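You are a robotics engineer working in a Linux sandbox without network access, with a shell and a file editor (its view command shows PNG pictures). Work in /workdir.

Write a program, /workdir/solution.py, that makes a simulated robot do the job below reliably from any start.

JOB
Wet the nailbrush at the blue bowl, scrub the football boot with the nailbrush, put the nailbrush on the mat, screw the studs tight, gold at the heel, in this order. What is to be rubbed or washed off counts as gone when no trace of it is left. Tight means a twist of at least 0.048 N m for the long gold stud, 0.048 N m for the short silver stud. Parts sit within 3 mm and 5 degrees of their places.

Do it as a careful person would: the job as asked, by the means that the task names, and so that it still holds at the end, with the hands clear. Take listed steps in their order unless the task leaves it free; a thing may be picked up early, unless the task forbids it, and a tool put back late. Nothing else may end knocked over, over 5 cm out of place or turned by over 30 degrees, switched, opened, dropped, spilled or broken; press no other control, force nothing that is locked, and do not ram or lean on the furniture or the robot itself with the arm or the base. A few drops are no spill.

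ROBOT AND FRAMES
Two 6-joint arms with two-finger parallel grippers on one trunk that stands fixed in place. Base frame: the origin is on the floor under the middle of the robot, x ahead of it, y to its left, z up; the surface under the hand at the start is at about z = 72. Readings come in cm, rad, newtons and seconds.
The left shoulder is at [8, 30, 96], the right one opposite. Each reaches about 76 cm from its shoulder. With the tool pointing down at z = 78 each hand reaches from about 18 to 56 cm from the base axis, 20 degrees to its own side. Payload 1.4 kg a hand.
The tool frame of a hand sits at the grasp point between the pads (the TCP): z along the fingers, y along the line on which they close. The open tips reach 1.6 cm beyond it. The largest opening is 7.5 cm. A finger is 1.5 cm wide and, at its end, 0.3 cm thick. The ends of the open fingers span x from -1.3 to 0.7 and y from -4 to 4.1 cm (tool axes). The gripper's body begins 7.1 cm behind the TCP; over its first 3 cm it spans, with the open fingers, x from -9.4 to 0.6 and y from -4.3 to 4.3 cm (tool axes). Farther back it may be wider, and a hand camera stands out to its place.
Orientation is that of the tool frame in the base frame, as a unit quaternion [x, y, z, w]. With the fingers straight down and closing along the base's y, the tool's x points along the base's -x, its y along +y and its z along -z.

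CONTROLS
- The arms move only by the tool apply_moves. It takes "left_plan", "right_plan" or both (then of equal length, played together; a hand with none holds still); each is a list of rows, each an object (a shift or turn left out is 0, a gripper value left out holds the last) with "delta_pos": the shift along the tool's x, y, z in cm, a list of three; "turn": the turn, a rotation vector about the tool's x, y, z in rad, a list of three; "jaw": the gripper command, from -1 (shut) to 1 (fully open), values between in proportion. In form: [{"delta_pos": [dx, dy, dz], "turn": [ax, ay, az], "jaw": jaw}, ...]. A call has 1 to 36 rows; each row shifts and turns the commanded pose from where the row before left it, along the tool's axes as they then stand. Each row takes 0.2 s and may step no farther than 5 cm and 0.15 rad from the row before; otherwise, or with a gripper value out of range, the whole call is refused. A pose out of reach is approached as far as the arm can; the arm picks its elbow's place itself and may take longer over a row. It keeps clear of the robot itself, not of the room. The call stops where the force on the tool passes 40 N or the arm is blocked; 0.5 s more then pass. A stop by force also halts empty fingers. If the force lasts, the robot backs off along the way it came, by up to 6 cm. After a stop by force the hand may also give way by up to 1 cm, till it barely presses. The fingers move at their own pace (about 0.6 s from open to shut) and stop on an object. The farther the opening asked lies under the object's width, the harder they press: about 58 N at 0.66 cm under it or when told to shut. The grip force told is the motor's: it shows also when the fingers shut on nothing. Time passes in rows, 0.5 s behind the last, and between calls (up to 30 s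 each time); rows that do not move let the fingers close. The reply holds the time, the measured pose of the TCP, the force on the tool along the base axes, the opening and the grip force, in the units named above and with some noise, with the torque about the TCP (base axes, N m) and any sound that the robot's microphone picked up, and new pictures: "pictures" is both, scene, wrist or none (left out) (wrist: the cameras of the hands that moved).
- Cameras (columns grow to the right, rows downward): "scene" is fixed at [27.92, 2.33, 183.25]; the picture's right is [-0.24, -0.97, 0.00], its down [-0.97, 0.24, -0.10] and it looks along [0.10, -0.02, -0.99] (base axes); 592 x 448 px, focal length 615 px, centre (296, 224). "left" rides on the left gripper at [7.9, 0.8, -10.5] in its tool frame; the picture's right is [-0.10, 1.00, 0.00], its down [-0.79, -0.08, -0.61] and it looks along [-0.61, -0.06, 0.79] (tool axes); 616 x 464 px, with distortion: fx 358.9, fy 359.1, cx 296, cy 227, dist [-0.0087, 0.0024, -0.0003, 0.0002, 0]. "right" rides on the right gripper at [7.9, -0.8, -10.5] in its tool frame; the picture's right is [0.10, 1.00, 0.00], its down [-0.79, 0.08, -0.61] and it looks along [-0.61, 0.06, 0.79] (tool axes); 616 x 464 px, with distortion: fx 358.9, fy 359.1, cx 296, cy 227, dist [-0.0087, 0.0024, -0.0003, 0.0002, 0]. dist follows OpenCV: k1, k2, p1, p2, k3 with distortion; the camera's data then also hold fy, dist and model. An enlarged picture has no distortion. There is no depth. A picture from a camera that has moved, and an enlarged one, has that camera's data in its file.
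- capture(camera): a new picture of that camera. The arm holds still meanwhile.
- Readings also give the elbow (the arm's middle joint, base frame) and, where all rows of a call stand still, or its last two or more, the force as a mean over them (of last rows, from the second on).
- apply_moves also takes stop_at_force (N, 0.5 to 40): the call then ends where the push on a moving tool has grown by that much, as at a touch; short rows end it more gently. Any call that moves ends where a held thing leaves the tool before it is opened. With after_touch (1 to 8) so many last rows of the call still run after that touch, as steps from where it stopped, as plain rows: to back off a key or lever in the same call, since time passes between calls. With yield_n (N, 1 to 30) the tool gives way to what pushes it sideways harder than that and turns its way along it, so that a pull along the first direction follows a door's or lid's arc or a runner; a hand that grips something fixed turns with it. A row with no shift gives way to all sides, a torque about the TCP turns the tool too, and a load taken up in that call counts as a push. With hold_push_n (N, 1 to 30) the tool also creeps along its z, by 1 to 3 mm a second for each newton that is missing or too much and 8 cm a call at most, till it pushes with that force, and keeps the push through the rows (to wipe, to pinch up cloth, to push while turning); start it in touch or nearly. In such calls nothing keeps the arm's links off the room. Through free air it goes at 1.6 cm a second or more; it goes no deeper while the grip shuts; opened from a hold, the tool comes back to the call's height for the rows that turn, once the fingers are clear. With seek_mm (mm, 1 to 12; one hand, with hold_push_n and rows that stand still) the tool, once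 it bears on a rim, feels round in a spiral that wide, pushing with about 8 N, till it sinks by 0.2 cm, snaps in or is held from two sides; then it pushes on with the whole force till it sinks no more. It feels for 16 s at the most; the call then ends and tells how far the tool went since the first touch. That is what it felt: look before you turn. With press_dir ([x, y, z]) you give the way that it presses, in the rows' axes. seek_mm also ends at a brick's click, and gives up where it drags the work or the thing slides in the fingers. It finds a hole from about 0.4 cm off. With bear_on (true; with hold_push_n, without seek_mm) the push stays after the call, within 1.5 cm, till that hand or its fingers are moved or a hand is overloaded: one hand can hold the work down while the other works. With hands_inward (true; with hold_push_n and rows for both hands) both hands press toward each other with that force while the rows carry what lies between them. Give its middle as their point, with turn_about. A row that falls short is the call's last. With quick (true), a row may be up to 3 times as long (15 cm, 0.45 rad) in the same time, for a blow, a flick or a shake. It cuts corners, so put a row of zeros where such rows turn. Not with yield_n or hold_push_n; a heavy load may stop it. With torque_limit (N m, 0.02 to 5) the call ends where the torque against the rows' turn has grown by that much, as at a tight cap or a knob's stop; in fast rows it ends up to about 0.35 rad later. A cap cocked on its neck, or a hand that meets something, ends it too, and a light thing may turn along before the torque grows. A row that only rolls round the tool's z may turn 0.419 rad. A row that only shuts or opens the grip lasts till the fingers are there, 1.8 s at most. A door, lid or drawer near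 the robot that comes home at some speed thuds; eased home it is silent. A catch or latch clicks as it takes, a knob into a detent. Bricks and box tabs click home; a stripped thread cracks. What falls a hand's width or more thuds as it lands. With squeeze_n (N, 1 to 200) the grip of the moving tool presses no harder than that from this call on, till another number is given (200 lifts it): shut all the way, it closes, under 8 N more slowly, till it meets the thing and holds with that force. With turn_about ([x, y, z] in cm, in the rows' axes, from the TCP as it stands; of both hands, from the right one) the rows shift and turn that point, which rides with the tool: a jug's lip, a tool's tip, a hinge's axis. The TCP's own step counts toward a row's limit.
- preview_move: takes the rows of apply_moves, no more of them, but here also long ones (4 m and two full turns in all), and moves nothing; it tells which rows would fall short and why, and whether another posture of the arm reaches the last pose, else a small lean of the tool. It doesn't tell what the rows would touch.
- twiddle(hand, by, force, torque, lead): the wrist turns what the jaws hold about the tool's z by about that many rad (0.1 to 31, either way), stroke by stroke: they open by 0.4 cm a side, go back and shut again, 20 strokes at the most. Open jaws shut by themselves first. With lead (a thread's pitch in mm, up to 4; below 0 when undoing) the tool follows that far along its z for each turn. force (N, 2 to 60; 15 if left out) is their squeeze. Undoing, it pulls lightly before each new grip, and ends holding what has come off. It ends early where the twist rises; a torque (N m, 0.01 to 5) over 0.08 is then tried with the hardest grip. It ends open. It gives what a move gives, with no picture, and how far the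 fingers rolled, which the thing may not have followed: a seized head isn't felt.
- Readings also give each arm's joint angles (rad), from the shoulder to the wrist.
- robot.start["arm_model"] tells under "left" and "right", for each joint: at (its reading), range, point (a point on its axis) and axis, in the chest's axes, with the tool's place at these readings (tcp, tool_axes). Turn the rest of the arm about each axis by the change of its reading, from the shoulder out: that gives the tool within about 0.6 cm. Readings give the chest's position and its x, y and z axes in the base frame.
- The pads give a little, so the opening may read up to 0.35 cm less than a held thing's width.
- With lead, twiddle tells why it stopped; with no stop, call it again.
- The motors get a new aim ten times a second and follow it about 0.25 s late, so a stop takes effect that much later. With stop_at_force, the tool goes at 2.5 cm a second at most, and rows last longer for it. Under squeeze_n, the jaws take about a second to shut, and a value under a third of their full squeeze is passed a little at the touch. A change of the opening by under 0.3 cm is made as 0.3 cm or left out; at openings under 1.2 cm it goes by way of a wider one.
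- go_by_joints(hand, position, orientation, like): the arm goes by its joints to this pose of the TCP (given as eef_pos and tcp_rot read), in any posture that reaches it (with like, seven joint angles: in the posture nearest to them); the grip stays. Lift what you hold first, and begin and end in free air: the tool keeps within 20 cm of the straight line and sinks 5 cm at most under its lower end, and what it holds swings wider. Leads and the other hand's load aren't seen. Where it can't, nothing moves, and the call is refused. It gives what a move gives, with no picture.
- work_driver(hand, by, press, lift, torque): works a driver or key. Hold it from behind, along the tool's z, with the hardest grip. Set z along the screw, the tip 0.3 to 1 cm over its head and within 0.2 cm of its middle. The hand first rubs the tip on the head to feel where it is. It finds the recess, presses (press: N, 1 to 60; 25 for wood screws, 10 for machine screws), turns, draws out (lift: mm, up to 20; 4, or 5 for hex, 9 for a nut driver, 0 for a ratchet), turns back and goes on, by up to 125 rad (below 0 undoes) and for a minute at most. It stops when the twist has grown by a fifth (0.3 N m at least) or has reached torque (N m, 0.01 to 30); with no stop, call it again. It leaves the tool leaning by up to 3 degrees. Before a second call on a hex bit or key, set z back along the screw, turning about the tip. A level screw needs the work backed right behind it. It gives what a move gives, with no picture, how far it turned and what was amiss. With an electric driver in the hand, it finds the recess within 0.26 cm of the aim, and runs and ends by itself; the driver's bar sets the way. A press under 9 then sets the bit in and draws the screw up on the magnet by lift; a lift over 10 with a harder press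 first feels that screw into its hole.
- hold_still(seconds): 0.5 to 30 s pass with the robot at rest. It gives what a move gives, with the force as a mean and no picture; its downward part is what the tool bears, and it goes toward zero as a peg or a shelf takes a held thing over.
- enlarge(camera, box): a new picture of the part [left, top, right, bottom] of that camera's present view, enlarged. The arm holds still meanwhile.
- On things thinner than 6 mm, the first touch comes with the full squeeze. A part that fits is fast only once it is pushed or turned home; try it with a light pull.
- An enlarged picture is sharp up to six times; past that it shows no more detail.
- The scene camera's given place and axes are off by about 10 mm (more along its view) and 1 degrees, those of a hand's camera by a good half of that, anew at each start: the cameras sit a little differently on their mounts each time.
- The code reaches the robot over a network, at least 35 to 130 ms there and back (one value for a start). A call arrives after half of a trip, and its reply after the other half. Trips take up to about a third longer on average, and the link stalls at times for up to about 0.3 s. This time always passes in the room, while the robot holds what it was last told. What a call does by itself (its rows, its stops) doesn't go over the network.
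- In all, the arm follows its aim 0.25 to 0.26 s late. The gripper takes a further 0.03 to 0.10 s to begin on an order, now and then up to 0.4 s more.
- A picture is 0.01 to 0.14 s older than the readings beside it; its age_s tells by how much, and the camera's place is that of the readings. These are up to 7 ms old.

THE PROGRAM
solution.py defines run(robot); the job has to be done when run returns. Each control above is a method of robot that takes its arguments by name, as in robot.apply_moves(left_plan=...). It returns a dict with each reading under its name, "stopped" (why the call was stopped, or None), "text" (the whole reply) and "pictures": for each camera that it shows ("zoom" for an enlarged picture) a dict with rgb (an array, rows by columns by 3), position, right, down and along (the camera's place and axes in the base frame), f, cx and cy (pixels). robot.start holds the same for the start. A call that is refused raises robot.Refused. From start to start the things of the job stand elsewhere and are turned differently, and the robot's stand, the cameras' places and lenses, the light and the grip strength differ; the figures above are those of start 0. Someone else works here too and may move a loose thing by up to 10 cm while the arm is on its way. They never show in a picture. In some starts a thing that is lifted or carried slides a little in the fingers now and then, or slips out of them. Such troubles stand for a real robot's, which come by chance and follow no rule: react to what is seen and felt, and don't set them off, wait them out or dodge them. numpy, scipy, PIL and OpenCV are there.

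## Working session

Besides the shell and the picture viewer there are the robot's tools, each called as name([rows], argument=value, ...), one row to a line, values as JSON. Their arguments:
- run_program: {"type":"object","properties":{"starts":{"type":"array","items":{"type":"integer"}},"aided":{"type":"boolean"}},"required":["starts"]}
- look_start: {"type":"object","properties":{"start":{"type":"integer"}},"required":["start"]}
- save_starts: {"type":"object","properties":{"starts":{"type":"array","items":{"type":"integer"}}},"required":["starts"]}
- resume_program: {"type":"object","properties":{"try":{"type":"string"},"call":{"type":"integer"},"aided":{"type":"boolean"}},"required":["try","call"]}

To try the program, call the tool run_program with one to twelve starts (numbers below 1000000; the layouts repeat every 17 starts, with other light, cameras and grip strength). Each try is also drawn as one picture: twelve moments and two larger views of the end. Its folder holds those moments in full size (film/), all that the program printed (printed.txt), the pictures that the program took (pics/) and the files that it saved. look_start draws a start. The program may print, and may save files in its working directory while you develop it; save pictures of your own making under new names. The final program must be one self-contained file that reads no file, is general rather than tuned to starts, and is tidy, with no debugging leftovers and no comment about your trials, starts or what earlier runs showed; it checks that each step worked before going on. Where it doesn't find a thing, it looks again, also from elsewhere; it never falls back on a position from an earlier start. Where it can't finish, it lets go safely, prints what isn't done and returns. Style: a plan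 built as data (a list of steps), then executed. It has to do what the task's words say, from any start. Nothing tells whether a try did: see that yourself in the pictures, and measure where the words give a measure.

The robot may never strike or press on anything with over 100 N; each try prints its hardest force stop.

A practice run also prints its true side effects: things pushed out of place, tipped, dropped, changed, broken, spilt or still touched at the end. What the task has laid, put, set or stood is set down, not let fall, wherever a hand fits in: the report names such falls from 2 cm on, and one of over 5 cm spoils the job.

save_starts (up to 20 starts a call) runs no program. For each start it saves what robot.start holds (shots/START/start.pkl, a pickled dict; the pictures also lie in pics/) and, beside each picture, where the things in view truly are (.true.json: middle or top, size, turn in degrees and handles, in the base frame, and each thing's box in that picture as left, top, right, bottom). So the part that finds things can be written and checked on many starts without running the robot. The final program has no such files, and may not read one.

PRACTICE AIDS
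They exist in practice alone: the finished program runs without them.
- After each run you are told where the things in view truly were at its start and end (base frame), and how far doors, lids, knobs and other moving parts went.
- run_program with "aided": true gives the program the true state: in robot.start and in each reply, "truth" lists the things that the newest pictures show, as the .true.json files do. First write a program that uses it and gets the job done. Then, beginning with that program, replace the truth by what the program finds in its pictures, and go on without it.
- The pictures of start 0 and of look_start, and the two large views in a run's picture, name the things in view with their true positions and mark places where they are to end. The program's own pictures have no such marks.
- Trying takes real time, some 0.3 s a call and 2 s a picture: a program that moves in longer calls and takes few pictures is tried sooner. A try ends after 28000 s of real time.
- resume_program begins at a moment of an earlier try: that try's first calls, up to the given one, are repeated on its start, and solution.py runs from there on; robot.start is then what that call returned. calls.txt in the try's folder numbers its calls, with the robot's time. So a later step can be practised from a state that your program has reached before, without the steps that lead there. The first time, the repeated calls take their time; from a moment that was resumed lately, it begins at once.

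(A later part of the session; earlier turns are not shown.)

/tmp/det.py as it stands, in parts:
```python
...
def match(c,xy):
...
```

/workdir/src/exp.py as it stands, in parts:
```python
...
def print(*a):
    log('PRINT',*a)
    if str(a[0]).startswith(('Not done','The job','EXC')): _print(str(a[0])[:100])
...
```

```bash
cd /workdir; python3 - <<'EOF'
import glob,re,numpy as np
for s,lo,hi in ((141,100,160),(142,255,300),(138,378,430),(138,525,570),(143,120,160)):
    L=open('/workdir/runs/032_start%d/log.txt'%s).read().split('\n')[lo:hi]; out=[]
    for a in L:
        m=re.match(r'\s+shut \[([^\]]*)\].* yaw (\S+) open (\S+)',a)
        if m:
            d=np.array(m[1].split(),float); y=np.radians(float(m[2]))
            out.append('%+.1f/%+.1f/%+.1f'%(d[0]*np.cos(y)+d[1]*np.sin(y),-d[0]*np.sin(y)+d[1]*np.cos(y),d[2]))
        elif re.match(r'\s+see',a): out.append('S')
        elif '!' in a: out.append('STOP')
    print(s,' '.join(out)); print()
EOF
```

```text
141 -0.2/+0.1/-0.2 S -0.2/+0.0/-0.1 -0.5/+0.0/-0.1 S -0.1/+0.0/-0.1 -0.6/+0.0/-0.1 -0.7/-0.1/-0.1 -0.7/-0.1/+0.1 S -0.1/+0.1/-0.1 -0.4/+0.1/-0.1 -0.7/-0.0/+0.0 -0.6/+0.0/-0.1 S -0.2/+0.1/-0.1 -0.7/-0.0/-0.1 S -0.1/+0.1/-0.1 -0.8/-0.0/-0.1 S S -0.0/+0.0/-0.0 S +0.0/+0.0/+0.0 STOP S S -0.0/-0.0/-0.0 S S S S S S S

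142 -0.5/-0.0/+0.1 S -0.1/+0.0/-0.1 -0.3/-0.0/-0.1 -0.2/+0.1/+0.0 -0.7/-0.0/+0.1 S -0.2/+0.1/-0.1 -0.6/-0.0/-0.1 S -0.2/+0.1/-0.1 -0.8/-0.1/+0.2 S -0.0/-0.0/-0.1 -1.1/+0.1/+0.2 S S +0.1/-0.0/+0.0 S +0.0/+0.1/-0.1 -0.1/-0.0/-0.1 STOP S S -0.0/+0.1/-0.1 S

138 +0.1/-0.1/-0.1 -0.3/-0.0/+0.2 -0.2/-0.0/+0.3 -0.4/-0.1/+0.4 S +0.2/-0.1/+0.1 -0.3/-0.0/+0.6 -0.4/-0.1/+0.2 -0.5/-0.1/+0.5 S +0.1/-0.1/+0.2 -0.5/-0.1/+0.4 -0.6/-0.1/+0.3 STOP S S -0.1/-0.1/-0.1 S S S S S S S S S

138 -0.2/-0.1/+0.3 S +0.2/-0.1/+0.2 -0.3/-0.1/+0.5 -0.2/-0.1/+0.7 -0.5/-0.1/+0.4 S +0.2/-0.1/+0.2 -0.2/-0.1/+0.6 -0.2/-0.2/+0.6 STOP S S -0.0/+0.0/-0.0

143 -0.4/-0.0/-0.1 S -0.2/+0.1/-0.1 -0.6/+0.1/-0.0 S -0.1/+0.1/-0.1 -0.3/+0.0/-0.1 S -0.2/+0.1/+0.1 -0.2/+0.0/+0.0 S -0.1/+0.1/-0.0 -0.7/-0.0/+0.1 -0.6/-0.1/-0.1 S -0.2/+0.1/+0.1 S S -0.0/-0.0/+0.0 S -0.1/-0.0/-0.1 -0.0/-0.1/-0.0 STOP S S -0.0/+0.0/-0.0
```

```bash
cd /workdir; cmp solution.py bak/solution_033.py && echo same; wc -l solution.py src/p*.py; ls runs | tail -20
```

```text
same
  2684 solution.py
   246 src/p1_core.py
   282 src/p2_arm.py
   125 src/p3_boot.py
   263 src/p4_stud.py
   258 src/p5_space.py
   205 src/p6_things.py
   342 src/p7_look.py
   416 src/p7_wash.py
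   475 src/p8_fit.py
    78 src/p9_plan.py
  5374 total
032_start146
032_start147
032_start149
032_start150
032_start151
032_start152
033_start153
033_start154
033_start155
033_start156
033_start157
033_start158
033_start159
033_start160
033_start161
033_start162
033_start163
033_start164
034_start155
035_start155
```

```bash
cd /workdir; cat src/p8_fit.py
```

```text
# ---------------------------------------------------------------- handling a stud

WASHER_TOP = 0.07                         # above the sole
STARTED = 0.45                            # from the washer up to a stud whose thread has just caught
PITCH = 0.08
GRIP = np.array([0.22, 0.0, 1.32])        # where a leaning hand takes the hexagon, tool frame
ROUND_STUD = 3.1                          # opening that clears the hexagon's corners
LEANS = [attitude(0, lean) for lean in np.arange(-35, 51, 5) * DEG]
STROKE = 122 * DEG
UNFIT = 5.0                               # drawback of a grip that cannot start the thread


def hand_heading(R):
    return heading(R[..., 1]) - np.pi / 2


def hand_lean(held):
    """Lean of a hand that holds a stud upright."""
    return np.arctan2(-held.axis[..., 0], -held.axis[..., 2])


def holding_axes(held, yaw, tilt=0.0):
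    """Tool axes at a heading that hold a stud with its cone tilted forward by an angle."""
    sideways = unit(np.array([0, 1.0, 0]) - held.axis * held.axis[1])
    return spin(UP, yaw) @ spin((0, 1, 0), tilt) @ np.array([np.cross(sideways, held.axis), sideways, held.axis])


def upright(held, tip, yaw):
    """Tool pose at a heading that holds a stud upright with its pin's end at a point."""
    R = holding_axes(held, yaw)
    return tip - R @ held.tip, R


def leaning(point, yaw, lean, grip=GRIP):
    R = attitude(yaw, lean)
    return point - R @ grip, R


def square_grips(stud, points):
    """Tool poses that take a stud's hexagon between nearly level jaws, each with its drawback."""
    for k, across in enumerate(level(np.arange(12) * 30 * DEG) @ stud.R.T):
        if abs(across[2]) < 0.35:
            forward = unit(np.cross(across, UP))
            axes = np.array([forward, across, np.cross(forward, across)]).T
            for R, (point, drawback) in itertools.product(axes @ LEANS, points):
                yield (stud.middle - R @ point, R), drawback + 0.5 * (k % 2 == 0)


def skew_grips(stud, points):
    """Tool poses that take a stud between level jaws at any heading, only to move it."""
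    for axes in spin(UP, np.arange(0, 360, 15) * DEG):
        width = (stud.hull() - stud.middle) @ axes[:, 1]
        middle = stud.middle + (width.min() + width.max()) / 2 * axes[:, 1]
        for R, (point, drawback) in itertools.product(axes @ LEANS, points):
            yield (middle - R @ point, R), drawback + 4 * abs(stud.axis @ axes[:, 1])


# Ways to take a stud, the best first: the grips, their opening, the least gap, and grip points with their drawbacks.
TAKES = [(square_grips, ROUND_STUD, 0.1, [(GRIP, 0.0), ((-0.15, 0, 1.35), 0.1), ((0.33, 0, 1.45), 0.3)]),
         (square_grips, 2.55, -0.1, [(GRIP, 0.6), ((-0.15, 0, 1.35), 0.7), ((-0.5, 0, 1.35), 0.9),
                                     ((0.3, 0, 1.48), 1.0), ((-0.3, 0, 1.48), 1.1)]),
         (skew_grips, 3.6, 0.0, [((0, 0, 1.2), 6.0), ((0, 0, 1.42), 6.3)])]


def find_seat(sketch, near, span=0.3):
    """The washer of a socket in a picture, up to `span` cm from a place."""
    return search(Rings(near, WASHER), [sketch], np.arange(-span, span + 0.01, 0.1), loose=(0.6, 0.003), reach=0.07)


def arc(pose_at, start, end, step=0.135):
    return [pose_at(yaw) for yaw in np.linspace(start, end, 2 + int(abs(end - start) / step))[1:]]


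class Fitter(Washer):
    """Finds the studs, starts them in their sockets and screws them tight, all with the left hand."""

    def __init__(self, robot):
        super().__init__(robot)
        self.tight, self.tried = set(), []

    # -- plans

    def swing(self, point, pose_at, skip=()):
        """The range of headings round a point, a stroke wide at the most, through which the hand turns freely."""
        arm, straight = self.left, heading(point - self.left.base)
        yaws = straight + np.arange(-99, 100, 3) * DEG
        sunk = max(0, self.scene.boot.p[2] + WASHER_TOP - point[2])
        free = self.scene.room(arm, [raised(pose_at(yaw), sunk) for yaw in yaws], ROUND_STUD, skip) > 0.02
        labels, count = ndimage.label(free)
        if not count:
            return straight, straight
        low, high = yaws[labels == np.bincount(labels)[1:].argmax() + 1][[0, -1]]
        half = min(STROKE, high - low) / 2
        middle = np.clip(straight, low + half, high - half)
        return middle - half, middle + half

    def heading_near(self, yaw):
        """The hand's present heading, counted within half a turn of a given one."""
        return yaw + wrap(hand_heading(self.left.pose()[1]) - yaw)

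    def above(self, pose, height):
        """A pose higher up, and drawn back as far as the arm's reach asks."""
        arm = self.left
        poses = [(pose[0] + height * (UP - back * level(hand_heading(pose[1]))), pose[1]) for back in (0, 0.3, 0.6, 1.0)]
        return poses[np.minimum(arm.chain.margin(arm.joints(*stack(poses))), 0.04).argmax()]

    def start_drawback(self, socket, held):
        """How badly a grip on a stud serves for starting it in a socket."""
        lean, (x, _, z) = hand_lean(held), held.middle
        if not (24 * DEG < lean < 54 * DEG and abs(held.axis[1]) < 0.3 and -0.65 < x < 0.6 and z < 1.72):
            return UNFIT + abs(wrap(lean - 42 * DEG))
        key = socket, len(self.scene.studs), round(lean / DEG / 2), tuple(np.round([x, z, held.axis[1]], 1))
            seat = self.scene.boot.sockets[socket]
            self.known[key] = np.ptp(self.swing(seat, lambda yaw: upright(held, seat, yaw)))
        return 3 * (STROKE - self.known[key]) + 3 * abs(lean - 43 * DEG) if self.known[key] > 64 * DEG else UNFIT + 0.3

    def best_take(self, stud, socket):
        """The least drawback at which a stud can be taken, and the pose and opening for it."""
        arm, best = self.left, (np.inf, None, None)
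        for grips, opening, gap, points in TAKES:
            poses, drawbacks = zip(*grips(stud, points))
            places, axes = stack(poses)
            room, free = np.full(len(poses), np.inf), np.arange(len(poses))
            for up, width in ((0, opening), (1.2, opening), (2.6, opening), (0, FLATS)):
                if len(free):
                    here = self.scene.room(arm, [raised(poses[i], up) for i in free], width, (stud,))
                    room[free] = np.minimum(room[free], here)
                    free = free[room[free] > gap]
            eyes = places + axes @ arm.mount[0]
            blind = np.mean([np.any([hidden(eyes, stud.middle + up * UP, solid) for solid in self.scene.solids(stud)], 0)
                             for up in (-0.3, 0.1, 0.5)], 0)
            for i in free:
                repeats = sum(np.linalg.norm(p - places[i]) < 1.5 and np.trace(R.T @ axes[i]) > 2.85 for p, R in self.tried)
                drawback = drawbacks[i] + 2 * blind[i] + 0.25 / (room[i] + 0.15) + 0.6 * repeats
                drawback += 0.3 * wrap(hand_heading(axes[i]) - heading(stud.p - arm.base)) ** 2
                drawback += self.start_drawback(socket, stud.seen_from(poses[i]))
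                best = min(best, (drawback, poses[i], opening), key=lambda b: b[0])
            if best[0] < 10:
                break
        return best

    def best_lay(self, socket):
        """Where and how to put the held stud down so that it can be taken better."""
        arm, scene, options = self.left, self.scene, []
        held, cone, now = arm.held, 109 if arm.held.kind == "gold" else 120, arm.pose()[1]
        ways = [(holding_axes(held, 0, tilt * DEG), abs(tilt) / 40) for tilt in (0, 40, -40, 90, -90, cone, -cone)]
        ways += [(spin(UP, -hand_heading(now)) @ now, 0.5)] if abs(held.axis[1]) > 0.2 else []
        for (R, drawback), turn in itertools.product(ways, np.arange(-90, 91, 30) * DEG):
            for place in scene.boot.world(list(itertools.product((-21.5, -16, -8.5), range(-18, 19, 6), [BOARD]))):
                stud = held.carried((np.zeros(3), spin(UP, heading(place - arm.base) + turn) @ R))
                stud.p = stud.p + (place - stud.middle) * [1, 1, 0] + (scene.ground(place) - stud.hull()[:, 2].min()) * UP
                if all(np.linalg.norm(other.p - stud.p) > 4.5 for other in scene.studs):
                    options.append((stud, drawback + 0.3 * (scene.ground(place) == scene.table)))
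        studs, drawbacks = zip(*options)
        room = np.min([scene.room(arm, [raised(held.holder(stud), up) for stud in studs], ROUND_STUD) for up in (0, 2.6)], 0)
        drawbacks = np.where(room > 0.05, drawbacks + 0.1 / (abs(room) + 0.05), np.inf)
        tried = [i for i in np.argsort(drawbacks + 0.01 * np.sin(np.arange(len(studs))))[:30] if room[i] > 0.05]
        if not tried:
            raise Trouble("there is no place to put the stud down")
        return studs[min(tried, key=lambda i: 0.3 * drawbacks[i] + self.best_take(studs[i], socket)[0])]

    # -- handling

    def feel_stud(self, span=0.8):
        """Make sure that the stud is still in the hand and see how it sits there; the picture."""
        arm = self.left
        if arm.opening < 0.25:
            arm.held, self.scene.searched = None, False
            raise Trouble("the stud left the hand")
        seen, sketch = self.watch(arm.load(), span)
        if seen.score < 0.4:
            held = arm.held
            turns = from_vector(np.array(list(itertools.product((-20, 0, 20), (-40, -20, 0, 20, 40), (-20, 0, 20)))) * DEG)
            guesses = [held.placed(held.middle - R @ held.R @ held.CENTRE, R @ held.R).carried(arm.pose()) for R in turns]
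            seen = max(seen, best_match(sketch, guesses, 1.0, 10), key=lambda stud: stud.score)
        if seen.score > SEEN:
            arm.held = seen.seen_from(arm.pose())
        return sketch

    def take_stud(self, stud, grip, opening):
        arm, scene = self.left, self.scene
        self.tried.append(grip)
        arm.set_opening(opening)
        scene.travel(arm, raised(grip, 2.6))
        arm.resync()
        arm.relax()
        wanted, seen = stud.seen_from(grip), named_like(self.examine(stud.middle, stud, 1.2), stud)
        if seen.score < SEEN:
            scene.searched = False
            raise Trouble("the stud is not where it was")
        same = np.linalg.norm(seen.middle - stud.middle) < 1.0 and np.linalg.norm(to_vector(seen.R @ stud.R.T)) < 10 * DEG
        stud.p, stud.R, stud.sureness = seen.p, seen.R, 0.0
        if not same or scene.room(arm, [raised(wanted.holder(stud), 0.6)], opening, (stud,))[0] < -0.6:
            return self.rest(stud)
        arm.line(raised(wanted.holder(stud), 1.9), step=0.7)
        arm.settle(raised(wanted.holder(stud), 1.9), wanted.middle, (0.3, 0.12, 0.4), arm.pose()[1], tries=2)
        arm.line(raised(wanted.holder(stud), 0.2), step=0.7)
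        for attempt in range(6):
            arm.settle(wanted.holder(stud), wanted.middle, (0.12, 0.025, 0.12), arm.pose()[1], tries=3)
            arm.relax()
            seen = self.watch(stud)[0]
            if seen.score < SEEN or np.linalg.norm(to_vector(seen.R @ stud.R.T)) > 14 * DEG:
                if attempt:
                    arm.rise(2.6)
                    return self.rest(stud)
                continue
            stud.p, stud.R, stud.sureness = seen.p, seen.R, seen.sureness
            miss = stud.seen_from(arm.pose()).middle - wanted.middle
            if abs(miss[1]) < 0.035 + 0.01 * attempt and np.linalg.norm(miss) < 0.16:
                break
        held = stud.seen_from(arm.pose())
        arm.set_opening(0, rest=9, squeeze_n=6)
        if 1.3 < arm.opening < opening - 0.3:
            scene.studs.remove(stud)
            arm.held = held
            arm.set_opening(0, rest=3, squeeze_n=40)
        else:
            arm.set_opening(opening, rest=4)
        self.debug('taken')
        arm.rise(3, step=0.8)

    def lay_stud(self, place):
        arm = self.left
        self.scene.travel(arm, raised(arm.held.holder(place), 2.6))
        self.feel_stud()
        pose = named_like(arm.held.carried(arm.pose()), place).seen_from(arm.pose()).holder(place)
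        arm.line(raised(pose, 0.5), step=0.7)
        arm.line(raised(pose, -0.25), step=0.15, rest=2)
        arm.relax()
        self.scene.studs.append(self.rest(arm.load()))
        arm.held = None
        arm.set_opening(max(ROUND_STUD, arm.opening + 1.2), rest=6)
        arm.rise(2.6, step=0.7)

    def fetch(self, socket):
        """Get a stud of the right kind into the hand in a grip that can start it, by way of other grips if need be."""
        arm, scene = self.left, self.scene
        for _ in range(12):
            if arm.held:
                self.feel_stud()
                if arm.held.kind == KINDS[socket] and self.start_drawback(socket, arm.held) < UNFIT:
                    return
                self.lay_stud(self.best_lay(socket))
            if not scene.searched:
                self.survey()
            if socket in self.screwed:
                return
            takes = [(*self.best_take(stud, socket), stud) for stud in scene.studs
                     if stud.kind == KINDS[socket] and stud not in self.screwed.values()]
            takes.sort(key=lambda take: take[0] - 20 * (take[3].p[2] > scene.boot.p[2]))     # those on the sole first
            _, grip, opening, stud = takes[0] if takes else [None] * 4
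            if grip is None:
                scene.searched = False
                raise Trouble(f"no {KINDS[socket]} stud can be taken")
            self.take_stud(stud, grip, opening)
        raise Trouble("the stud cannot be brought upright")

    # -- screwing

    def occupied(self, socket, seat):
        """Whether a stud that was lost stands in a socket already; if so, count it as started."""
        if socket not in self.seats:
            return False
        sketch = self.close_up(seat + UP, 5)
        sketch.view.solids.append(self.left.load().solid())
        guesses = [Stud(KINDS[socket], seat + STARTED * UP, spin(UP, yaw * DEG)) for yaw in (0, 15, 30, 45)]
        stud = best_match(sketch, guesses, 0.4, 3)
        self.debug('occupied %.2f %s' % (stud.score, stands_at(stud, seat)))
        if stud.score > SURE and stands_at(stud, seat):
            self.screwed[socket] = stud
            self.scene.studs = [known for known in self.scene.studs if np.linalg.norm(known.p - stud.p) > 1.5] + [stud]
        return socket in self.screwed

    def start_thread(self, socket):
        """Set the held stud on a socket and turn it till its thread has caught."""
        arm, scene = self.left, self.scene
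        seat = self.seats.get(socket, scene.boot.sockets[socket] + WASHER_TOP * UP)
        high = self.swing(seat, lambda yaw: upright(arm.held, seat, yaw))[1]
        scene.travel(arm, self.above(upright(arm.held, seat, high), 4))
        arm.resync()
        arm.relax()
        self.feel_stud()
        if self.occupied(socket, seat):
            return
        washer = find_seat(self.close_up(seat, 3.5), seat)
        washer = washer if washer.score > 0.28 else find_seat(self.close_up(seat, 6), seat, 1.2)
        if washer.score < 0.22:
            self.seats.pop(socket, None)
            raise Trouble("the socket was not made out")
        self.seats[socket] = washer.p
        for offset in (0, 0, 0.14, -0.14, 0.28, -0.28):
            if self.start_drawback(socket, arm.held) >= UNFIT:
                raise Trouble("the stud has slid in the fingers")
            if self.first_turn(socket, *self.aim_stud(socket, offset)):
                return
        arm.rise(3)
        raise Trouble("the thread did not catch")

    def aim_stud(self, socket, offset):
        """Bring the held stud's pin right over its socket, or `offset` cm beyond; that place and the hand's heading."""
        arm, seat = self.left, self.seats[socket]
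        high = self.swing(seat, lambda yaw: upright(arm.held, seat, yaw))[1]
        arm.follow(arc(lambda yaw: upright(arm.held, seat + 0.9 * UP, yaw), self.heading_near(high), high), rest=0)
        arm.line(upright(arm.held, seat + 0.35 * UP, high), step=0.7)
        for attempt in range(5):
            arm.relax()
            sketch = self.feel_stud(0.4)
            sketch.view.solids.append(arm.load().solid())
            washer, side = find_seat(sketch, seat), unit(np.cross(seat - sketch.view.p, UP))
            washer = washer if washer.score > 0.2 else find_seat(sketch, seat, 1.0)
            aside, higher = (washer.p - seat) @ side, (washer.p - seat)[2]
            if washer.score > 0.25 and abs(aside) < 0.3:
                self.seats[socket] = seat = seat + 0.8 * (aside * side + (abs(higher) > 0.3) * higher * UP)
            aim = seat + offset * np.cross(UP, side)
            miss = arm.load().tip - aim
            if np.linalg.norm(miss[:2]) < 0.06 + 0.01 * attempt and miss[2] < 0.7:
                break
            arm.settle(upright(arm.held, aim + 0.28 * UP, high), arm.held.tip, (0.04, 0.04, 0.15), tries=4)
        return aim, high

    def first_turn(self, socket, aim, high):
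        """Press the stud down, turn it and pull lightly. Unless it then comes up, let go of it and say so."""
        arm, caught = self.left, True
        low = self.swing(aim, lambda yaw: upright(arm.held, aim - 0.2 * UP, yaw))[0]
        poses = [upright(arm.held, aim - depth * UP, high) for depth in (-0.05, 0.1, 0.25, 0.4, 0.4)]
        aims = arm.aims(arm.joints(*stack(poses + arc(lambda yaw: upright(arm.held, aim - 0.35 * UP, yaw), high, low, 0.1))))
        try:
            arm.send(aims + aims[-1:])
            self.debug('first turn %.0f %.0f' % (high / DEG, low / DEG))
            pressed = min(arm.load().tip[2], aim[2] + 0.1)
            for _ in range(2):
                arm.rise(0.7, step=0.2)
                self.debug('pulled')
            self.feel_stud()
            caught = arm.load().tip[2] < pressed + 0.55
            if caught:
                self.seats[socket][2] = arm.load().p[2] - STARTED
        finally:
            if caught and arm.held:
                self.screwed[socket], arm.held = arm.load(), None
                self.scene.studs.append(self.screwed[socket])
                arm.relax()
                arm.set_opening(ROUND_STUD, rest=3)
                arm.rise(2.6, step=0.7)
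        return caught

    def run_down(self, socket):
        """Turn a started stud stroke by stroke till it stands so fast that it forces the jaws apart."""
        spanner, seated, spun = Spanner(self, socket), None, False
        arm, stud = self.left, spanner.stud
        for turns in (6.5, 2, 2, 6.5, 2, 2):
            if not spanner.approach():
                del self.screwed[socket]
                self.scene.searched = False
                raise Trouble("the stud does not stand in its socket")
            seated = seated or max(spanner.seat[2] + 0.25, stud.p[2] - 0.25)
            if spun and stud.p[2] > seated + 0.1:
                del self.screwed[socket]
                raise Trouble("the stud turns without going down")
            spanner.lower()
            if stud.p[2] < seated and spanner.stands_fast():
                self.tight.add(socket)
                return arm.rise(3, step=0.7)
            spun = spanner.runs_freely(turns) and turns > 6
            arm.back_off()
        raise Trouble("the stud does not get tight")

    def screw_in(self, socket):
        if socket not in self.screwed:
            self.fetch(socket)
        if socket not in self.screwed:
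            self.start_thread(socket)
        if self.left.held:
            self.lay_stud(self.best_lay(socket))
        if socket not in self.tight:
            self.run_down(socket)


class Spanner:
    """The left hand on a started stud: it shuts on two flats, turns from a high heading to a low one and swings back."""

    def __init__(self, fitter, socket):
        self.fitter, self.arm, self.stud, self.seat = fitter, fitter.left, fitter.screwed[socket], fitter.seats[socket]
        point = self.seat + 0.6 * UP
        swings = [(lean, *fitter.swing(self.seat, lambda yaw: leaning(point, yaw, lean), (self.stud,)))
                  for lean in np.array([50, 45, 40, 35, 53]) * DEG]
        self.lean, low, high = max(swings, key=lambda swing: round(swing[2] - swing[1], 1))
        if high - low < 62 * DEG:
            raise Trouble("the hand has no room to turn the stud")
        ends = self.arm.joints(*stack([leaning(point, yaw, self.lean) for yaw in (low, high)]))
        if high - low < 120 * DEG or self.arm.chain.margin(ends).min() < 0.06:
            low, high = (low + high) / 2 - 30 * DEG, min(high, (low + high) / 2 + 45 * DEG)
        self.low, self.high = low, high

    @property
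    def start(self):
        """The highest heading at which the jaws lie along two flats."""
        return self.high + 2 * DEG - (self.high + 2 * DEG - heading(self.stud.R[:, 0])) % (60 * DEG)

    def at(self, yaw, up=0.0):
        return leaning(np.r_[self.stud.p[:2], max(self.stud.middle[2], self.seat[2] + 0.6) + up], yaw, self.lean)

    def see(self, span=0.5):
        """Whether the stud shows upright in its place; if so, note how far it has come and how it is turned."""
        stud = self.stud
        stud.R = spin(UP, heading(stud.R[:, 0]))
        seen = self.fitter.watch(stud, span, (0, -20, 20))[0]
        if seen.score < SEEN or seen.tilt > 8 * DEG or np.linalg.norm(seen.p - stud.p) > span + 0.4:
            return False
        stud.p, stud.R = seen.p, spin(UP, heading(seen.R[:, 0]))
        return True

    def approach(self):
        """Go above the stud; whether it is seen from there, or else from another side."""
        self.fitter.scene.travel(self.arm, self.fitter.above(self.at(self.start), 2.6))
        self.arm.resync()
        if self.see(0.9):
            return True
        self.arm.line(self.fitter.above(self.at(self.low + 10 * DEG), 2.6))
        return self.see(0.9)

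    def lower(self):
        self.arm.line(self.fitter.above(self.at(self.start), 2.6))
        self.arm.line(self.at(self.start, 0.2), step=0.7)

    def swing_back(self, up, rest):
        self.arm.follow(arc(lambda yaw: self.at(yaw, up), self.fitter.heading_near(self.low), self.start), rest)

    def let_go(self):
        self.stud.R = spin(UP, hand_heading(self.arm.pose()[1]))
        self.arm.jaw = 2 * ROUND_STUD / FULL_OPENING - 1
        self.arm.relax(2)

    def take(self, look):
        """Swing back and shut the jaws; their opening."""
        arm = self.arm
        self.swing_back(0.2, 2 * look)
        if look and self.see():
            self.swing_back(0.1, 0)
        arm.follow([self.at(self.start)] * 7, rest=0, jaws=[arm.jaw] + [-1.0] * 6, squeeze_n=25)
        self.debug('shut %s' % (arm.pose()[0] - self.at(self.start)[0]))
        if np.linalg.norm(arm.pose()[0] - self.at(self.start)[0]) > 0.8:
            self.let_go()
            arm.astray = True
            raise Stopped("the hand has drifted off the stud")
        return arm.opening

    def turn(self, end, step, **options):
        """Turn to a heading and let go; the opening that the jaws had there."""
        try:
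            self.arm.follow(arc(self.at, self.start, end, step), **options)
            self.debug('turned')
            return self.arm.opening
        finally:
            self.let_go()

    def runs_freely(self, turns):
        """Whether the stud makes that many turns without a rise of the twist."""
        askew = False
        try:
            for stroke in range(round(turns * 6 / (np.degrees(self.high - self.low) // 60))):
                askew = abs(self.take(stroke % 4 == 0 or askew) - FLATS + 0.08) > 0.08
                self.stud.p = self.stud.p - PITCH * (self.start - self.low) / (2 * np.pi) * UP
                self.turn(self.low, 0.135, torque_limit=0.15)
        except Stopped:
            return False
        return True

    def stands_fast(self):
        """Whether the stud's corners force the turning jaws apart, which takes several times the twist asked for."""
        shut = self.take(True)
        return self.turn(self.start - 27 * DEG, 0.05, rest=2) > shut + 0.1 and shut > FLATS - 0.2
```

```bash
cd /workdir; cat src/p1_core.py src/p2_arm.py
```

```text
"""Wash a football boot with a nailbrush and screw its six studs in.

The scene camera gives rough places; all else is measured with the hand cameras, after each arm has been calibrated on
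the boot's sockets. Lengths are in cm and angles in rad, in the base frame. A pose is a pair: place and rotation matrix.
The plan is the list of steps in make_plan, at the end of the file.
"""
import collections
import copy
import heapq
import itertools

import cv2
import numpy as np
from scipy import ndimage
from scipy.linalg import block_diag
from scipy.optimize import least_squares
from scipy.spatial.transform import Rotation
from scipy.special import ndtr

UP = np.array([0.0, 0.0, 1.0])
DEG = np.pi / 180


class Trouble(Exception):
    """A step could not be done."""


class Stopped(Trouble):
    """The robot ended a move early."""


# ---------------------------------------------------------------- geometry

def unit(v):
    v = np.asarray(v, float)
    return v / np.linalg.norm(v, axis=-1, keepdims=True)


def wrap(angle, period=2 * np.pi):
    return (angle + period / 2) % period - period / 2


def spin(axis, angle):
    """Rotation matrices about one unit axis, for one angle or an array of them."""
    x, y, z = axis
    k = np.array([[0, -z, y], [z, 0, -x], [-y, x, 0]], float)
    a = np.asarray(angle, float)[..., None, None]
    return np.eye(3) + np.sin(a) * k + (1 - np.cos(a)) * (k @ k)


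def from_vector(v):
    return Rotation.from_rotvec(v).as_matrix()


def to_vector(R):
    return Rotation.from_matrix(R).as_rotvec()


def attitude(yaw, lean):
    """Tool axes with a level closing line; lean > 0 points the fingers toward yaw, camera underneath."""
    return spin(UP, yaw) @ spin((0, -1, 0), lean) @ np.diag([-1.0, 1.0, -1.0])


def heading(v):
    return np.arctan2(v[..., 1], v[..., 0])


def level(yaw):
    yaw = np.asarray(yaw, float)
    return np.stack([np.cos(yaw), np.sin(yaw), 0 * yaw], -1)


def between(a, b, step=4.0, turn=0.13, about=(0, 0, 0)):
    """Poses after a up to b; the tool point `about` goes in a straight line."""
    (p0, R0), (p1, R1) = a, b
    s0, s1 = p0 + R0 @ about, p1 + R1 @ about
    v = to_vector(R0.T @ R1)
    n = max(1, int(np.ceil(max(np.linalg.norm(s1 - s0) / step, np.linalg.norm(v) / turn))))
    t = np.arange(1, n + 1)[:, None] / n
    R = R0 @ from_vector(t * v)
    return list(zip(s0 + t * (s1 - s0) - R @ about, R))


def stack(poses):
    return np.array([p for p, _ in poses]), np.array([R for _, R in poses])


def hidden(points, eye, solid):
    """Which points a convex solid (plane normals, offsets) hides from the eye."""
    normals, offsets = solid
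    outside, rate = points @ normals.T - offsets, (eye - points) @ normals.T
    t = -outside / np.where(abs(rate) < 1e-9, 1e-9, rate)
    return np.where(rate < 0, t, 0).max(1).clip(0) < np.where(rate >= 0, t, 1).min(1).clip(None, 1)


def block(pose, low, high):
    """A box as a convex solid."""
    normals = np.vstack([pose[1].T, -pose[1].T])
    return normals, normals @ pose[0] + np.r_[high, -np.asarray(low)]


def solid_distance(points, solids):
    """About how far points lie outside the nearest of some convex solids."""
    return np.min([((points @ normals.T - offsets) / np.linalg.norm(normals, axis=1)).max(-1)
                   for normals, offsets in solids], 0)


def crossing(eyes, places):
    """The point nearest to the lines of sight from some eyes to some places, and near the places."""
    across = [np.eye(3) - 0.999 * np.outer(ray, ray) for ray in unit(np.subtract(places, eyes))]
    return np.linalg.solve(sum(across), sum(a @ place for a, place in zip(across, places)))


# ---------------------------------------------------------------- cameras

class View:
    """A picture with the pose and lens of its camera, and the solids that hide parts of it."""

    def __init__(self, picture, pose=None, solids=()):
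        self.rgb, self.solids = picture["rgb"], list(solids)
        self.focal = np.array([picture["f"], picture.get("fy", picture["f"])])
        self.centre = np.array([picture["cx"], picture["cy"]])
        self.dist = np.array(picture.get("dist", np.zeros(5)), float)
        u, _, vt = np.linalg.svd(np.array([picture[k] for k in ("right", "down", "along")], float).T)
        self.p, self.R = pose or (np.array(picture["position"], float), u @ vt)
        self.size = np.array(self.rgb.shape[1::-1])

    def _bend(self, xy):
        r2 = np.minimum((xy ** 2).sum(-1, keepdims=True), 2.0)
        return 1 + self.dist[0] * r2 + self.dist[1] * r2 ** 2

    def pixels(self, points):
        d = (np.asarray(points, float) - self.p) @ self.R
        xy = d[..., :2] / np.maximum(d[..., 2:], 0.1)
        return xy * self._bend(xy) * self.focal + self.centre

    def slopes(self, pixels):
        xy = (np.asarray(pixels, float) - self.centre) / self.focal
        return xy / self._bend(xy)

    def rays(self, pixels):
        xy = self.slopes(pixels)
        return unit(np.concatenate([xy, np.ones_like(xy[..., :1])], -1)) @ self.R.T

    def on_plane(self, pixels, z):
        d = self.rays(pixels)
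        return self.p + d * (z - self.p[2]) / np.minimum(d[..., 2:], -1e-3)

    def inside(self, pixels, border=0):
        return ((pixels >= border) & (pixels <= self.size - 1 - border)).all(-1)

    def shows(self, points, solids=()):
        keep = self.inside(self.pixels(points), 3) & ((points - self.p) @ self.R[:, 2] > 1)
        for solid in (*self.solids, *solids):
            keep[keep] = ~hidden(points[keep], self.p, solid)
        return keep

    def colours(self, points, grain):
        """Colours at a sheet of points that lie `grain` cm apart."""
        blur = np.clip(0.4 * grain * self.focal[0] / np.linalg.norm(points.mean((0, 1)) - self.p), 0.5, 2.5)
        at = self.pixels(points).astype(np.float32)
        return cv2.remap(cv2.GaussianBlur(self.rgb.astype(np.float32), (0, 0), blur), at[..., 0], at[..., 1],
                         cv2.INTER_LINEAR, borderMode=cv2.BORDER_REPLICATE)

    def scale(self, point):
        """Pixels per cm at a point."""
        return self.focal[0] / ((point - self.p) @ self.R[:, 2])


# ---------------------------------------------------------------- arm kinematics

class Chain:
    """Nominal kinematics: a swivel, three parallel joints and a two-axis wrist."""

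    def __init__(self, model, chest):
        self.index = [i for i, (lo, hi) in enumerate(model["range"]) if hi > lo]
        self.home = np.array(model["at"])[self.index]
        self.range = np.array(model["range"])[self.index]
        self.points = np.array(model["point"])[self.index] + chest
        self.axes = unit(np.array(model["axis"])[self.index])
        self.tcp = np.array(model["tcp"]) + chest
        u, _, vt = np.linalg.svd(np.array(model["tool_axes"]).T)
        self.tool = u @ vt
        P, A = self.points, self.axes
        self.wrist = P[4] + A[4] * ((P[5] - P[4]) @ A[4])
        self.out = np.cross(A[1], UP)

    def forward(self, q):
        """TCP, tool axes, joint points and joint axes; q may hold many postures."""
        q = np.asarray(q, float)
        R, t = np.eye(3), np.zeros(3)
        points, axes = [], []
        for i, (point, axis) in enumerate(zip(self.points, self.axes)):
            place = R @ point + t
            R = R @ spin(axis, q[..., i] - self.home[i])
            t = place - R @ point
            points.append(place + 0 * t)
            axes.append(R @ axis)
        return R @ self.tcp + t, R @ self.tool, np.stack(points, -2), np.stack(axes, -2)

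    def jacobian(self, q, about=(0, 0, 0)):
        p, R, points, axes = self.forward(q)
        return np.vstack([np.cross(axes, p + R @ about - points).T, axes.T])

    def inverse(self, p, R):
        """Joint angles with the elbow up; NaN where the pose is out of reach."""
        P, A = self.points, self.axes

        def flat(v):
            return v @ self.out + 1j * v[..., 2]

        def swept(axis, a, b):
            return np.arctan2(np.cross(a, b) @ axis, (a * b).sum(-1) - (a @ axis) * (b @ axis))

        wrist = p + R @ (self.tool.T @ (self.wrist - self.tcp))
        swivel = swept(A[0], self.wrist - P[0], wrist - P[0])
        back = spin(A[0], -swivel)
        rest = back @ R @ self.tool.T
        roll_axis = rest @ A[5]
        side = np.cross(A[4], A[5]) @ A[1]
        yaw = (np.arcsin(np.clip(roll_axis @ A[1], -1, 1)) - np.arcsin(A[5] @ A[1])) * np.sign(side)
        yawed = spin(A[4], yaw)
        pitch = swept(A[1], yawed @ A[5], roll_axis)
        pitched = spin(A[1], pitch)
        roll = swept(A[5], A[4], np.swapaxes(pitched @ yawed, -1, -2) @ rest @ A[4])
        wrist = (back @ (wrist - P[0])[..., None])[..., 0] + P[0]
        span = flat(wrist - pitched @ (self.wrist - P[3]) - P[1])
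        upper, fore = flat(P[2] - P[1]), flat(P[3] - P[2])
        cosine = (abs(span) ** 2 - abs(upper) ** 2 - abs(fore) ** 2) / (2 * abs(upper) * abs(fore))
        fold = np.where(abs(cosine) < 1, np.arccos(np.clip(cosine, -1, 1)), np.nan)
        elbow = fold + np.angle(fore / upper)
        shoulder = np.angle((upper + fore * np.exp(-1j * elbow)) * np.conj(span))
        return self.home + np.stack([swivel, shoulder, elbow, wrap(pitch - shoulder - elbow), yaw, roll], -1)

    def margin(self, q):
        """How far (rad) a posture is from the joints' ends and from the stretched elbow."""
        P = self.points
        straight = self.home[2] - np.arccos(unit(P[2] - P[1]) @ unit(P[3] - P[2]))
        room = np.minimum(q - self.range[:, 0], self.range[:, 1] - q) - [0, 0, 0, 0, 0.15, 0]
        return np.nan_to_num(np.minimum(room.min(-1), (q[..., 2] - straight - 0.3) / 4), nan=-1.0)

    def shoulder_load(self, q):
        """Rough gravity torque (N m) at the shoulder."""
        _, _, P, A = self.forward(q)
        lever = ((P - P[..., 1:2, :]) * np.cross(A[..., 1:2, :], UP)).sum(-1)
        return 0.098 * (1.1 * lever[..., 2] + 0.5 * lever[..., 3] + 1.4 * lever[..., 5])


# ---------------------------------------------------------------- one soft arm with its camera

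TIP = np.array([0.55, 0.0, 1.5])          # fingertip corner that the hand camera sees, tool frame
TIP_HALF = 0.13                           # from the pad to the middle of that corner
FULL_OPENING = 7.5
BACKLASH = np.array([0.17, 0.06, 0.04, 0.04, 0.1, 0.08]) * DEG
STICKING = np.array([2.2, 3.0, 3.0, 3.0, 2.5, 2.5]) * 1e-3
GIVE = 1 / np.array([80, 80, 80, 15, 10, 10])      # rad per N m
# Unknowns of the calibration: joint zeros, foot shift, camera shift, camera turn, sag, backlash.
SPREAD = np.r_[[0.04] * 6, [2.0] * 3, [0.8] * 3, [0.012] * 3, 0.0005, [0.0008] * 6]


def hand_solids(pose, opening):
    """The palm and the fingers as convex solids, for what they hide from a camera."""
    solids = [block(pose, (-9.6, -6, -12), (0.8, 6, -5.0))]
    for side in (-1, 1):
        normals = np.array([[0, -side, 0], [0, side, 0.42], [0, 0, 1], [1, 0, 0.03], [-1, 0, 0.7], [0, 0, -1]])
        offsets = np.array([0.03 - opening / 2, opening / 2 + 1.1, 1.68, 0.72, 2.1, 5.1])
        normals = normals @ pose[1].T
        solids.append((normals, offsets + normals @ pose[0]))
    return solids


def wrist_solids(pose):
    return [block(pose, (-9.6, -5, -19), (1, 5, -9)), block(pose, (0, -2.5, -14), (10, 2.5, -9))]


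class Arm:
    """Moves the true fingertips through true poses, in spite of friction and wrong joint zeros."""

    def __init__(self, robot, side):
        self.robot, self.side = robot, side
        start = robot.start
        self.chain = Chain(start["arm_model"][side], np.array(start["chest position"]))
        self.base = self.chain.points[0]
        self.error = np.zeros(len(SPREAD))
        self.friction = np.array([[5.0, 2.4, 18.0, 13.0, 11.0, 11.0], [5.0, 2.2, 14.0, 13.0, 11.0, 11.0]]) * 1e-3
        self.sense = np.zeros(6)
        self.sightings = []
        self.tips = self.held = None
        self.jaw, self.astray = 1.0, False
        self.q = self.chain.home
        self._read(start)
        self.aim = self.q.copy()
        view = View(start["pictures"][side])
        p, R = self.chain.forward(self.q)[:2]
        self.mount = R.T @ (view.p - p), R.T @ view.R
        self.lens = view
        self.brightest = np.zeros(view.rgb.shape[:2], np.uint8)

    # -- model

    def _read(self, reply):
        q = np.array(reply[self.side + "_joint angles"])[self.chain.index]
        J = self.chain.jacobian(q)[:3]
        miss = np.array(reply[self.side + "_eef_pos"]) - self.chain.forward(q)[0]
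        q = q + J.T @ np.linalg.solve(J @ J.T + 500 * np.eye(3), miss)
        self.moved, self.q = q - self.q, q
        self.opening = reply[self.side + "_opening"]
        return reply

    def _bias(self, q, sense, error):
        bias = error[:6] - (BACKLASH + error[16:]) * sense + 0 * q
        bias[..., 1] += error[15] * (self.chain.shoulder_load(q) - 8)
        return bias

    def pose_at(self, q, sense=0.0, error=None):
        error = self.error if error is None else error
        p, R = self.chain.forward(q + self._bias(q, sense, error))[:2]
        return p + error[6:9], R

    def pose(self):
        return self.pose_at(self.q, self.sense)

    def joints(self, p, R):
        """Motor angles that put the true tool at a pose (backlash aside)."""
        q = self.chain.inverse(p - self.error[6:9], R)
        return q - self._bias(q, 0.0, self.error)

    def camera(self, pose=None, error=None):
        """Pose of the hand camera for a pose of the tool; in the tool's own frame without one."""
        error = self.error if error is None else error
        p, R = pose or (np.zeros(3), np.eye(3))
        return p + R @ (self.mount[0] + error[9:12]), R @ self.mount[1] @ from_vector(error[12:15])

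    def calibrate(self):
        """Fit the arm's and the camera's errors to all landmarks seen so far and to the fingertips."""
        seen = self.sightings[-24:] + self.sightings[:-24][:12]
        q, sense = np.array([s[0] for s in seen]), np.array([s[1] for s in seen])

        def slopes(points, p, R):
            d = (points - p) @ R
            return (d[:, :2] / d[:, 2:]).ravel()

        whiten = []
        for (_, _, points, _, noise), p, R in zip(seen, *self.camera(self.pose_at(q, sense))):
            here = slopes(points, p, R)
            play = [slopes(points, p + d, R) - here for d in 0.035 * np.eye(3)]
            play += [slopes(points, p, from_vector(d) @ R) - here for d in 0.0015 * np.eye(3)]
            spread = np.array(play).T @ np.array(play) + noise ** 2 * np.eye(len(here))
            whiten.append(np.linalg.inv(np.linalg.cholesky(spread)))
        tips = TIP + np.outer([-1, 1], [0, FULL_OPENING / 2 + TIP_HALF, 0])

        def misfit(x):
            error = x * SPREAD
            cameras = zip(*self.camera(self.pose_at(q, sense, error), error))
            parts = [w @ (slopes(s[2], *c) - s[3].ravel()) for w, s, c in zip(whiten, seen, cameras)]
            if self.tips is not None:
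                parts.append((slopes(tips, *self.camera(None, error)) - self.tips.ravel()) / 0.0005)
            return np.concatenate(parts + [x])

        fit = least_squares(misfit, self.error / SPREAD, loss="soft_l1", f_scale=2.5, max_nfev=15)
        self.error = fit.x * SPREAD
        return float(np.sqrt(np.mean(fit.fun ** 2)))

    # -- pictures

    def view(self, picture):
        return View(picture, self.camera(self.pose()), hand_solids(self.pose(), self.opening))

    def solids(self, pad=0.0):
        """The hand and the links as convex solids."""
        joints = self.chain.forward(self.q + self.error[:6])[2] + self.error[6:9]
        solids = hand_solids(self.pose(), self.opening) + wrist_solids(self.pose())
        for a, b in zip(joints[1:4], joints[2:5]):
            R = Rotation.align_vectors([unit(b - a)], [UP])[0].as_matrix()
            solids.append(block((a, R), (-4, -4, -3), (4, 4, np.linalg.norm(b - a) + 3)))
        return [(normals, offsets + pad) for normals, offsets in solids]

    def in_view(self, points):
        """Which points of the tool frame the hand camera shows, with room to spare."""
        self.lens.p, self.lens.R = self.camera()
        rows, columns = np.mgrid[:self.lens.size[1]:8, :self.lens.size[0]:8]
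        far = self.lens.p + 30 * self.lens.rays(np.stack([columns.ravel(), rows.ravel()], -1))
        solids = hand_solids((np.zeros(3), np.eye(3)), self.opening) + ([self.held.solid()] if self.held else [])
        free = ndimage.binary_erosion(self.lens.shows(far, solids).reshape(rows.shape), iterations=2)
        at = np.clip(np.round(self.lens.pixels(points) / 8).astype(int), 0, np.array(free.shape[::-1]) - 1)
        return free[at[..., 1], at[..., 0]]

    def look(self):
        view = self.view(self.robot.capture(camera=self.side)["pictures"][self.side])
        if self.opening > FULL_OPENING - 0.1:
            self.brightest = np.maximum(self.brightest, view.rgb.max(2))
        if self.held:
            view.solids.append(self.load().solid())
        return view

    def load(self):
        return self.held.carried(self.pose())

    def zoom(self, point, width):
        """An enlarged picture about `width` cm wide around a point."""
        self.lens.p, self.lens.R = self.camera(self.pose())
        size = self.lens.size
        half = size / 2 * np.clip(width * self.lens.scale(point) / size[0], 1 / 6, 1.0)
        middle = np.clip(self.lens.pixels(point), half, size - half)
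        box = [float(v) for v in np.r_[middle - half, middle + half]]
        return self.view(self.robot.enlarge(camera=self.side, box=box)["pictures"]["zoom"])

    # -- motion

    def _drag(self, q, sense):
        """How far the aim has to lead each joint to keep it moving."""
        drag = np.where(sense < 0, self.friction[0], self.friction[1]) * sense
        drag[..., 1] *= np.maximum(self.chain.shoulder_load(q), 3.0)
        return drag

    def _rows(self, aims, jaws):
        rows, last = [], self.chain.forward(self.aim)[:2]
        for pose, jaw in zip(zip(*self.chain.forward(np.array(aims))[:2]), jaws):
            for p, R in between(last, pose, 4.9, 0.148):
                rows.append({"delta_pos": (last[1].T @ (p - last[0])).tolist(),
                             "turn": to_vector(last[1].T @ R).tolist(), "jaw": float(jaw)})
                last = p, R
        return rows

    def send(self, aims, jaws=None, **options):
        """Play motor aims, one to a row."""
        jaws = [self.jaw] * len(aims) if jaws is None else jaws
        rows = self._rows(aims, jaws)
        for first in range(0, len(rows), 36):
            reply = self._read(self.robot.apply_moves(**{self.side + "_plan": rows[first:first + 36]}, **options))
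            if reply["stopped"]:
                self.aim, self.jaw, self.astray = self.q.copy(), jaws[-1], True
                raise Stopped(reply["stopped"])
        self.aim, self.jaw = np.array(aims[-1]), jaws[-1]
        ahead = (self.aim - self.q) / (0.6 * self._drag(self.q, np.ones(6)))
        self.sense = np.where(abs(self.moved) > 0.001, np.clip(ahead, -1, 1), self.sense)

    def aims(self, path):
        """Motor aims that lead the joints through a row of postures."""
        if not (self.chain.margin(path) > -0.02).all():
            raise Trouble(f"the {self.side} arm cannot reach there")
        lash = BACKLASH + self.error[16:]
        sense, last, aims = self.sense, self.q - lash * self.sense, []
        for q in path:
            sense = np.clip(sense + (q - last) / 0.002, -1, 1)
            aims.append(q + lash * sense + self._drag(q, sense))
            last = q
        return list(np.clip(aims, self.chain.range[:, 0] + 0.003, self.chain.range[:, 1] - 0.003))

    def follow(self, poses, rest=1, jaws=None, **options):
        aims = self.aims(self.joints(*stack(poses)))
        self.send(aims + aims[-1:] * rest, jaws and list(jaws) + jaws[-1:] * rest, **options)

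    def push(self, poses, forces, about):
        """Go through poses while the tool point `about` pushes with a force (N) at each."""
        path = self.joints(*stack(poses))
        give = [GIVE * (force @ self.chain.jacobian(q, about)[:3]) / 100 for q, force in zip(path, forces)]
        self.send(list(np.clip(np.add(self.aims(path), give), *(self.chain.range + [0.003, -0.003]).T)))

    def line(self, pose, step=4.0, turn=0.13, about=(0, 0, 0), **options):
        self.follow(between(self.pose(), pose, step, turn, about), **options)

    def set_opening(self, width, rest=2, **options):
        self.jaw = float(np.clip(2 * width / FULL_OPENING - 1, -1, 1))
        self.send([self.aim] * rest, **options)

    def rise(self, height, step=1.2):
        """Go up, or where the arm cannot, as nearly up as it can."""
        p, R = self.pose()
        inward = unit((self.base - p) * [1, 1, 0])
        for way in (UP, UP + 0.5 * inward, UP - 0.5 * inward, UP - R[:, 2], UP + inward, UP - inward, 0.5 * UP):
            poses = between((p, R), (p + height * way, R), step)
            if (self.chain.margin(self.joints(*stack(poses))) > -0.02).all():
                return self.follow(poses)

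    def resync(self):
        """Make the robot's aim and the one kept here the same again; in free air only."""
        self.aim = np.clip(self.q, self.chain.range[:, 0] + 0.01, self.chain.range[:, 1] - 0.01)
        p, R = self.chain.forward(self.aim)[:2]
        like = np.zeros(7)
        like[self.chain.index] = self.aim
        self._read(self.robot.go_by_joints(hand=self.side, position=p.tolist(), like=like.tolist(),
                                           orientation=Rotation.from_matrix(R).as_quat().tolist()))
        self.astray = False

    def back_off(self):
        """Get free after a stop: a little up, then in step with the robot again."""
        self.rise(3)
        self.resync()

    def nudge(self, miss, about, weight):
        """A small correction by as few joints as will do, since each of them sticks and slips."""
        A, b = weight @ self.chain.jacobian(self.q, about), weight @ miss
        best = (b @ b * 0.8, np.zeros(6))
        doubt = STICKING + 0.5 * BACKLASH
        for used in itertools.product((False, True), repeat=6):
            used, step = np.array(used), np.zeros(6)
            if used.any():
                B = A[:, used]
                step[used] = np.linalg.solve(B.T @ B + 2 * np.eye(used.sum()), B.T @ b)
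                cost = ((A @ step - b) ** 2).sum() + 0.3 * ((B * doubt[used]) ** 2).sum()
                best = min(best, (cost, step), key=lambda c: c[0])
        step = best[1]
        if not step.any():
            return False
        sense = np.where(step != 0, np.sign(step), self.sense)
        lead = self._drag(self.q, sense)
        stuck = (sense * (self.aim - self.q) > 0.6 * abs(lead)) & (abs(self.moved) < 0.0007)
        lead = np.where(stuck, sense * np.maximum(abs(lead), abs(self.aim - self.q)), lead)
        step = step + (BACKLASH + self.error[16:]) * (sense - self.sense)
        self.send([self.q + np.where(step != 0, step + lead, 0.2 * lead)] * 2)
        return True

    def relax(self, rest=1, **options):
        """Take the lead off the joints, so that they do not creep on."""
        self.send([self.q + 0.2 * self._drag(self.q, self.sense)] * rest, **options)

    def settle(self, pose, about=(0, 0, 0), within=(0.1, 0.1, 0.1), axes=np.eye(3), tries=6):
        """Bring the tool point `about` to its place in a pose, within tolerances along the given axes."""
        weight = np.zeros((6, 6))
        weight[:3, :3], weight[3:, 3:] = (axes * (0.1 / np.array(within))).T, np.diag([2.5, 2.5, 2.0])
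        for attempt in range(tries + 1):
            p, R = self.pose()
            miss = np.r_[pose[0] - p + (pose[1] - R) @ about, to_vector(pose[1] @ R.T)]
            if abs(weight @ miss).max() < 0.1:
                return True
            if attempt == tries or not self.nudge(miss, about, weight):
                return False
```

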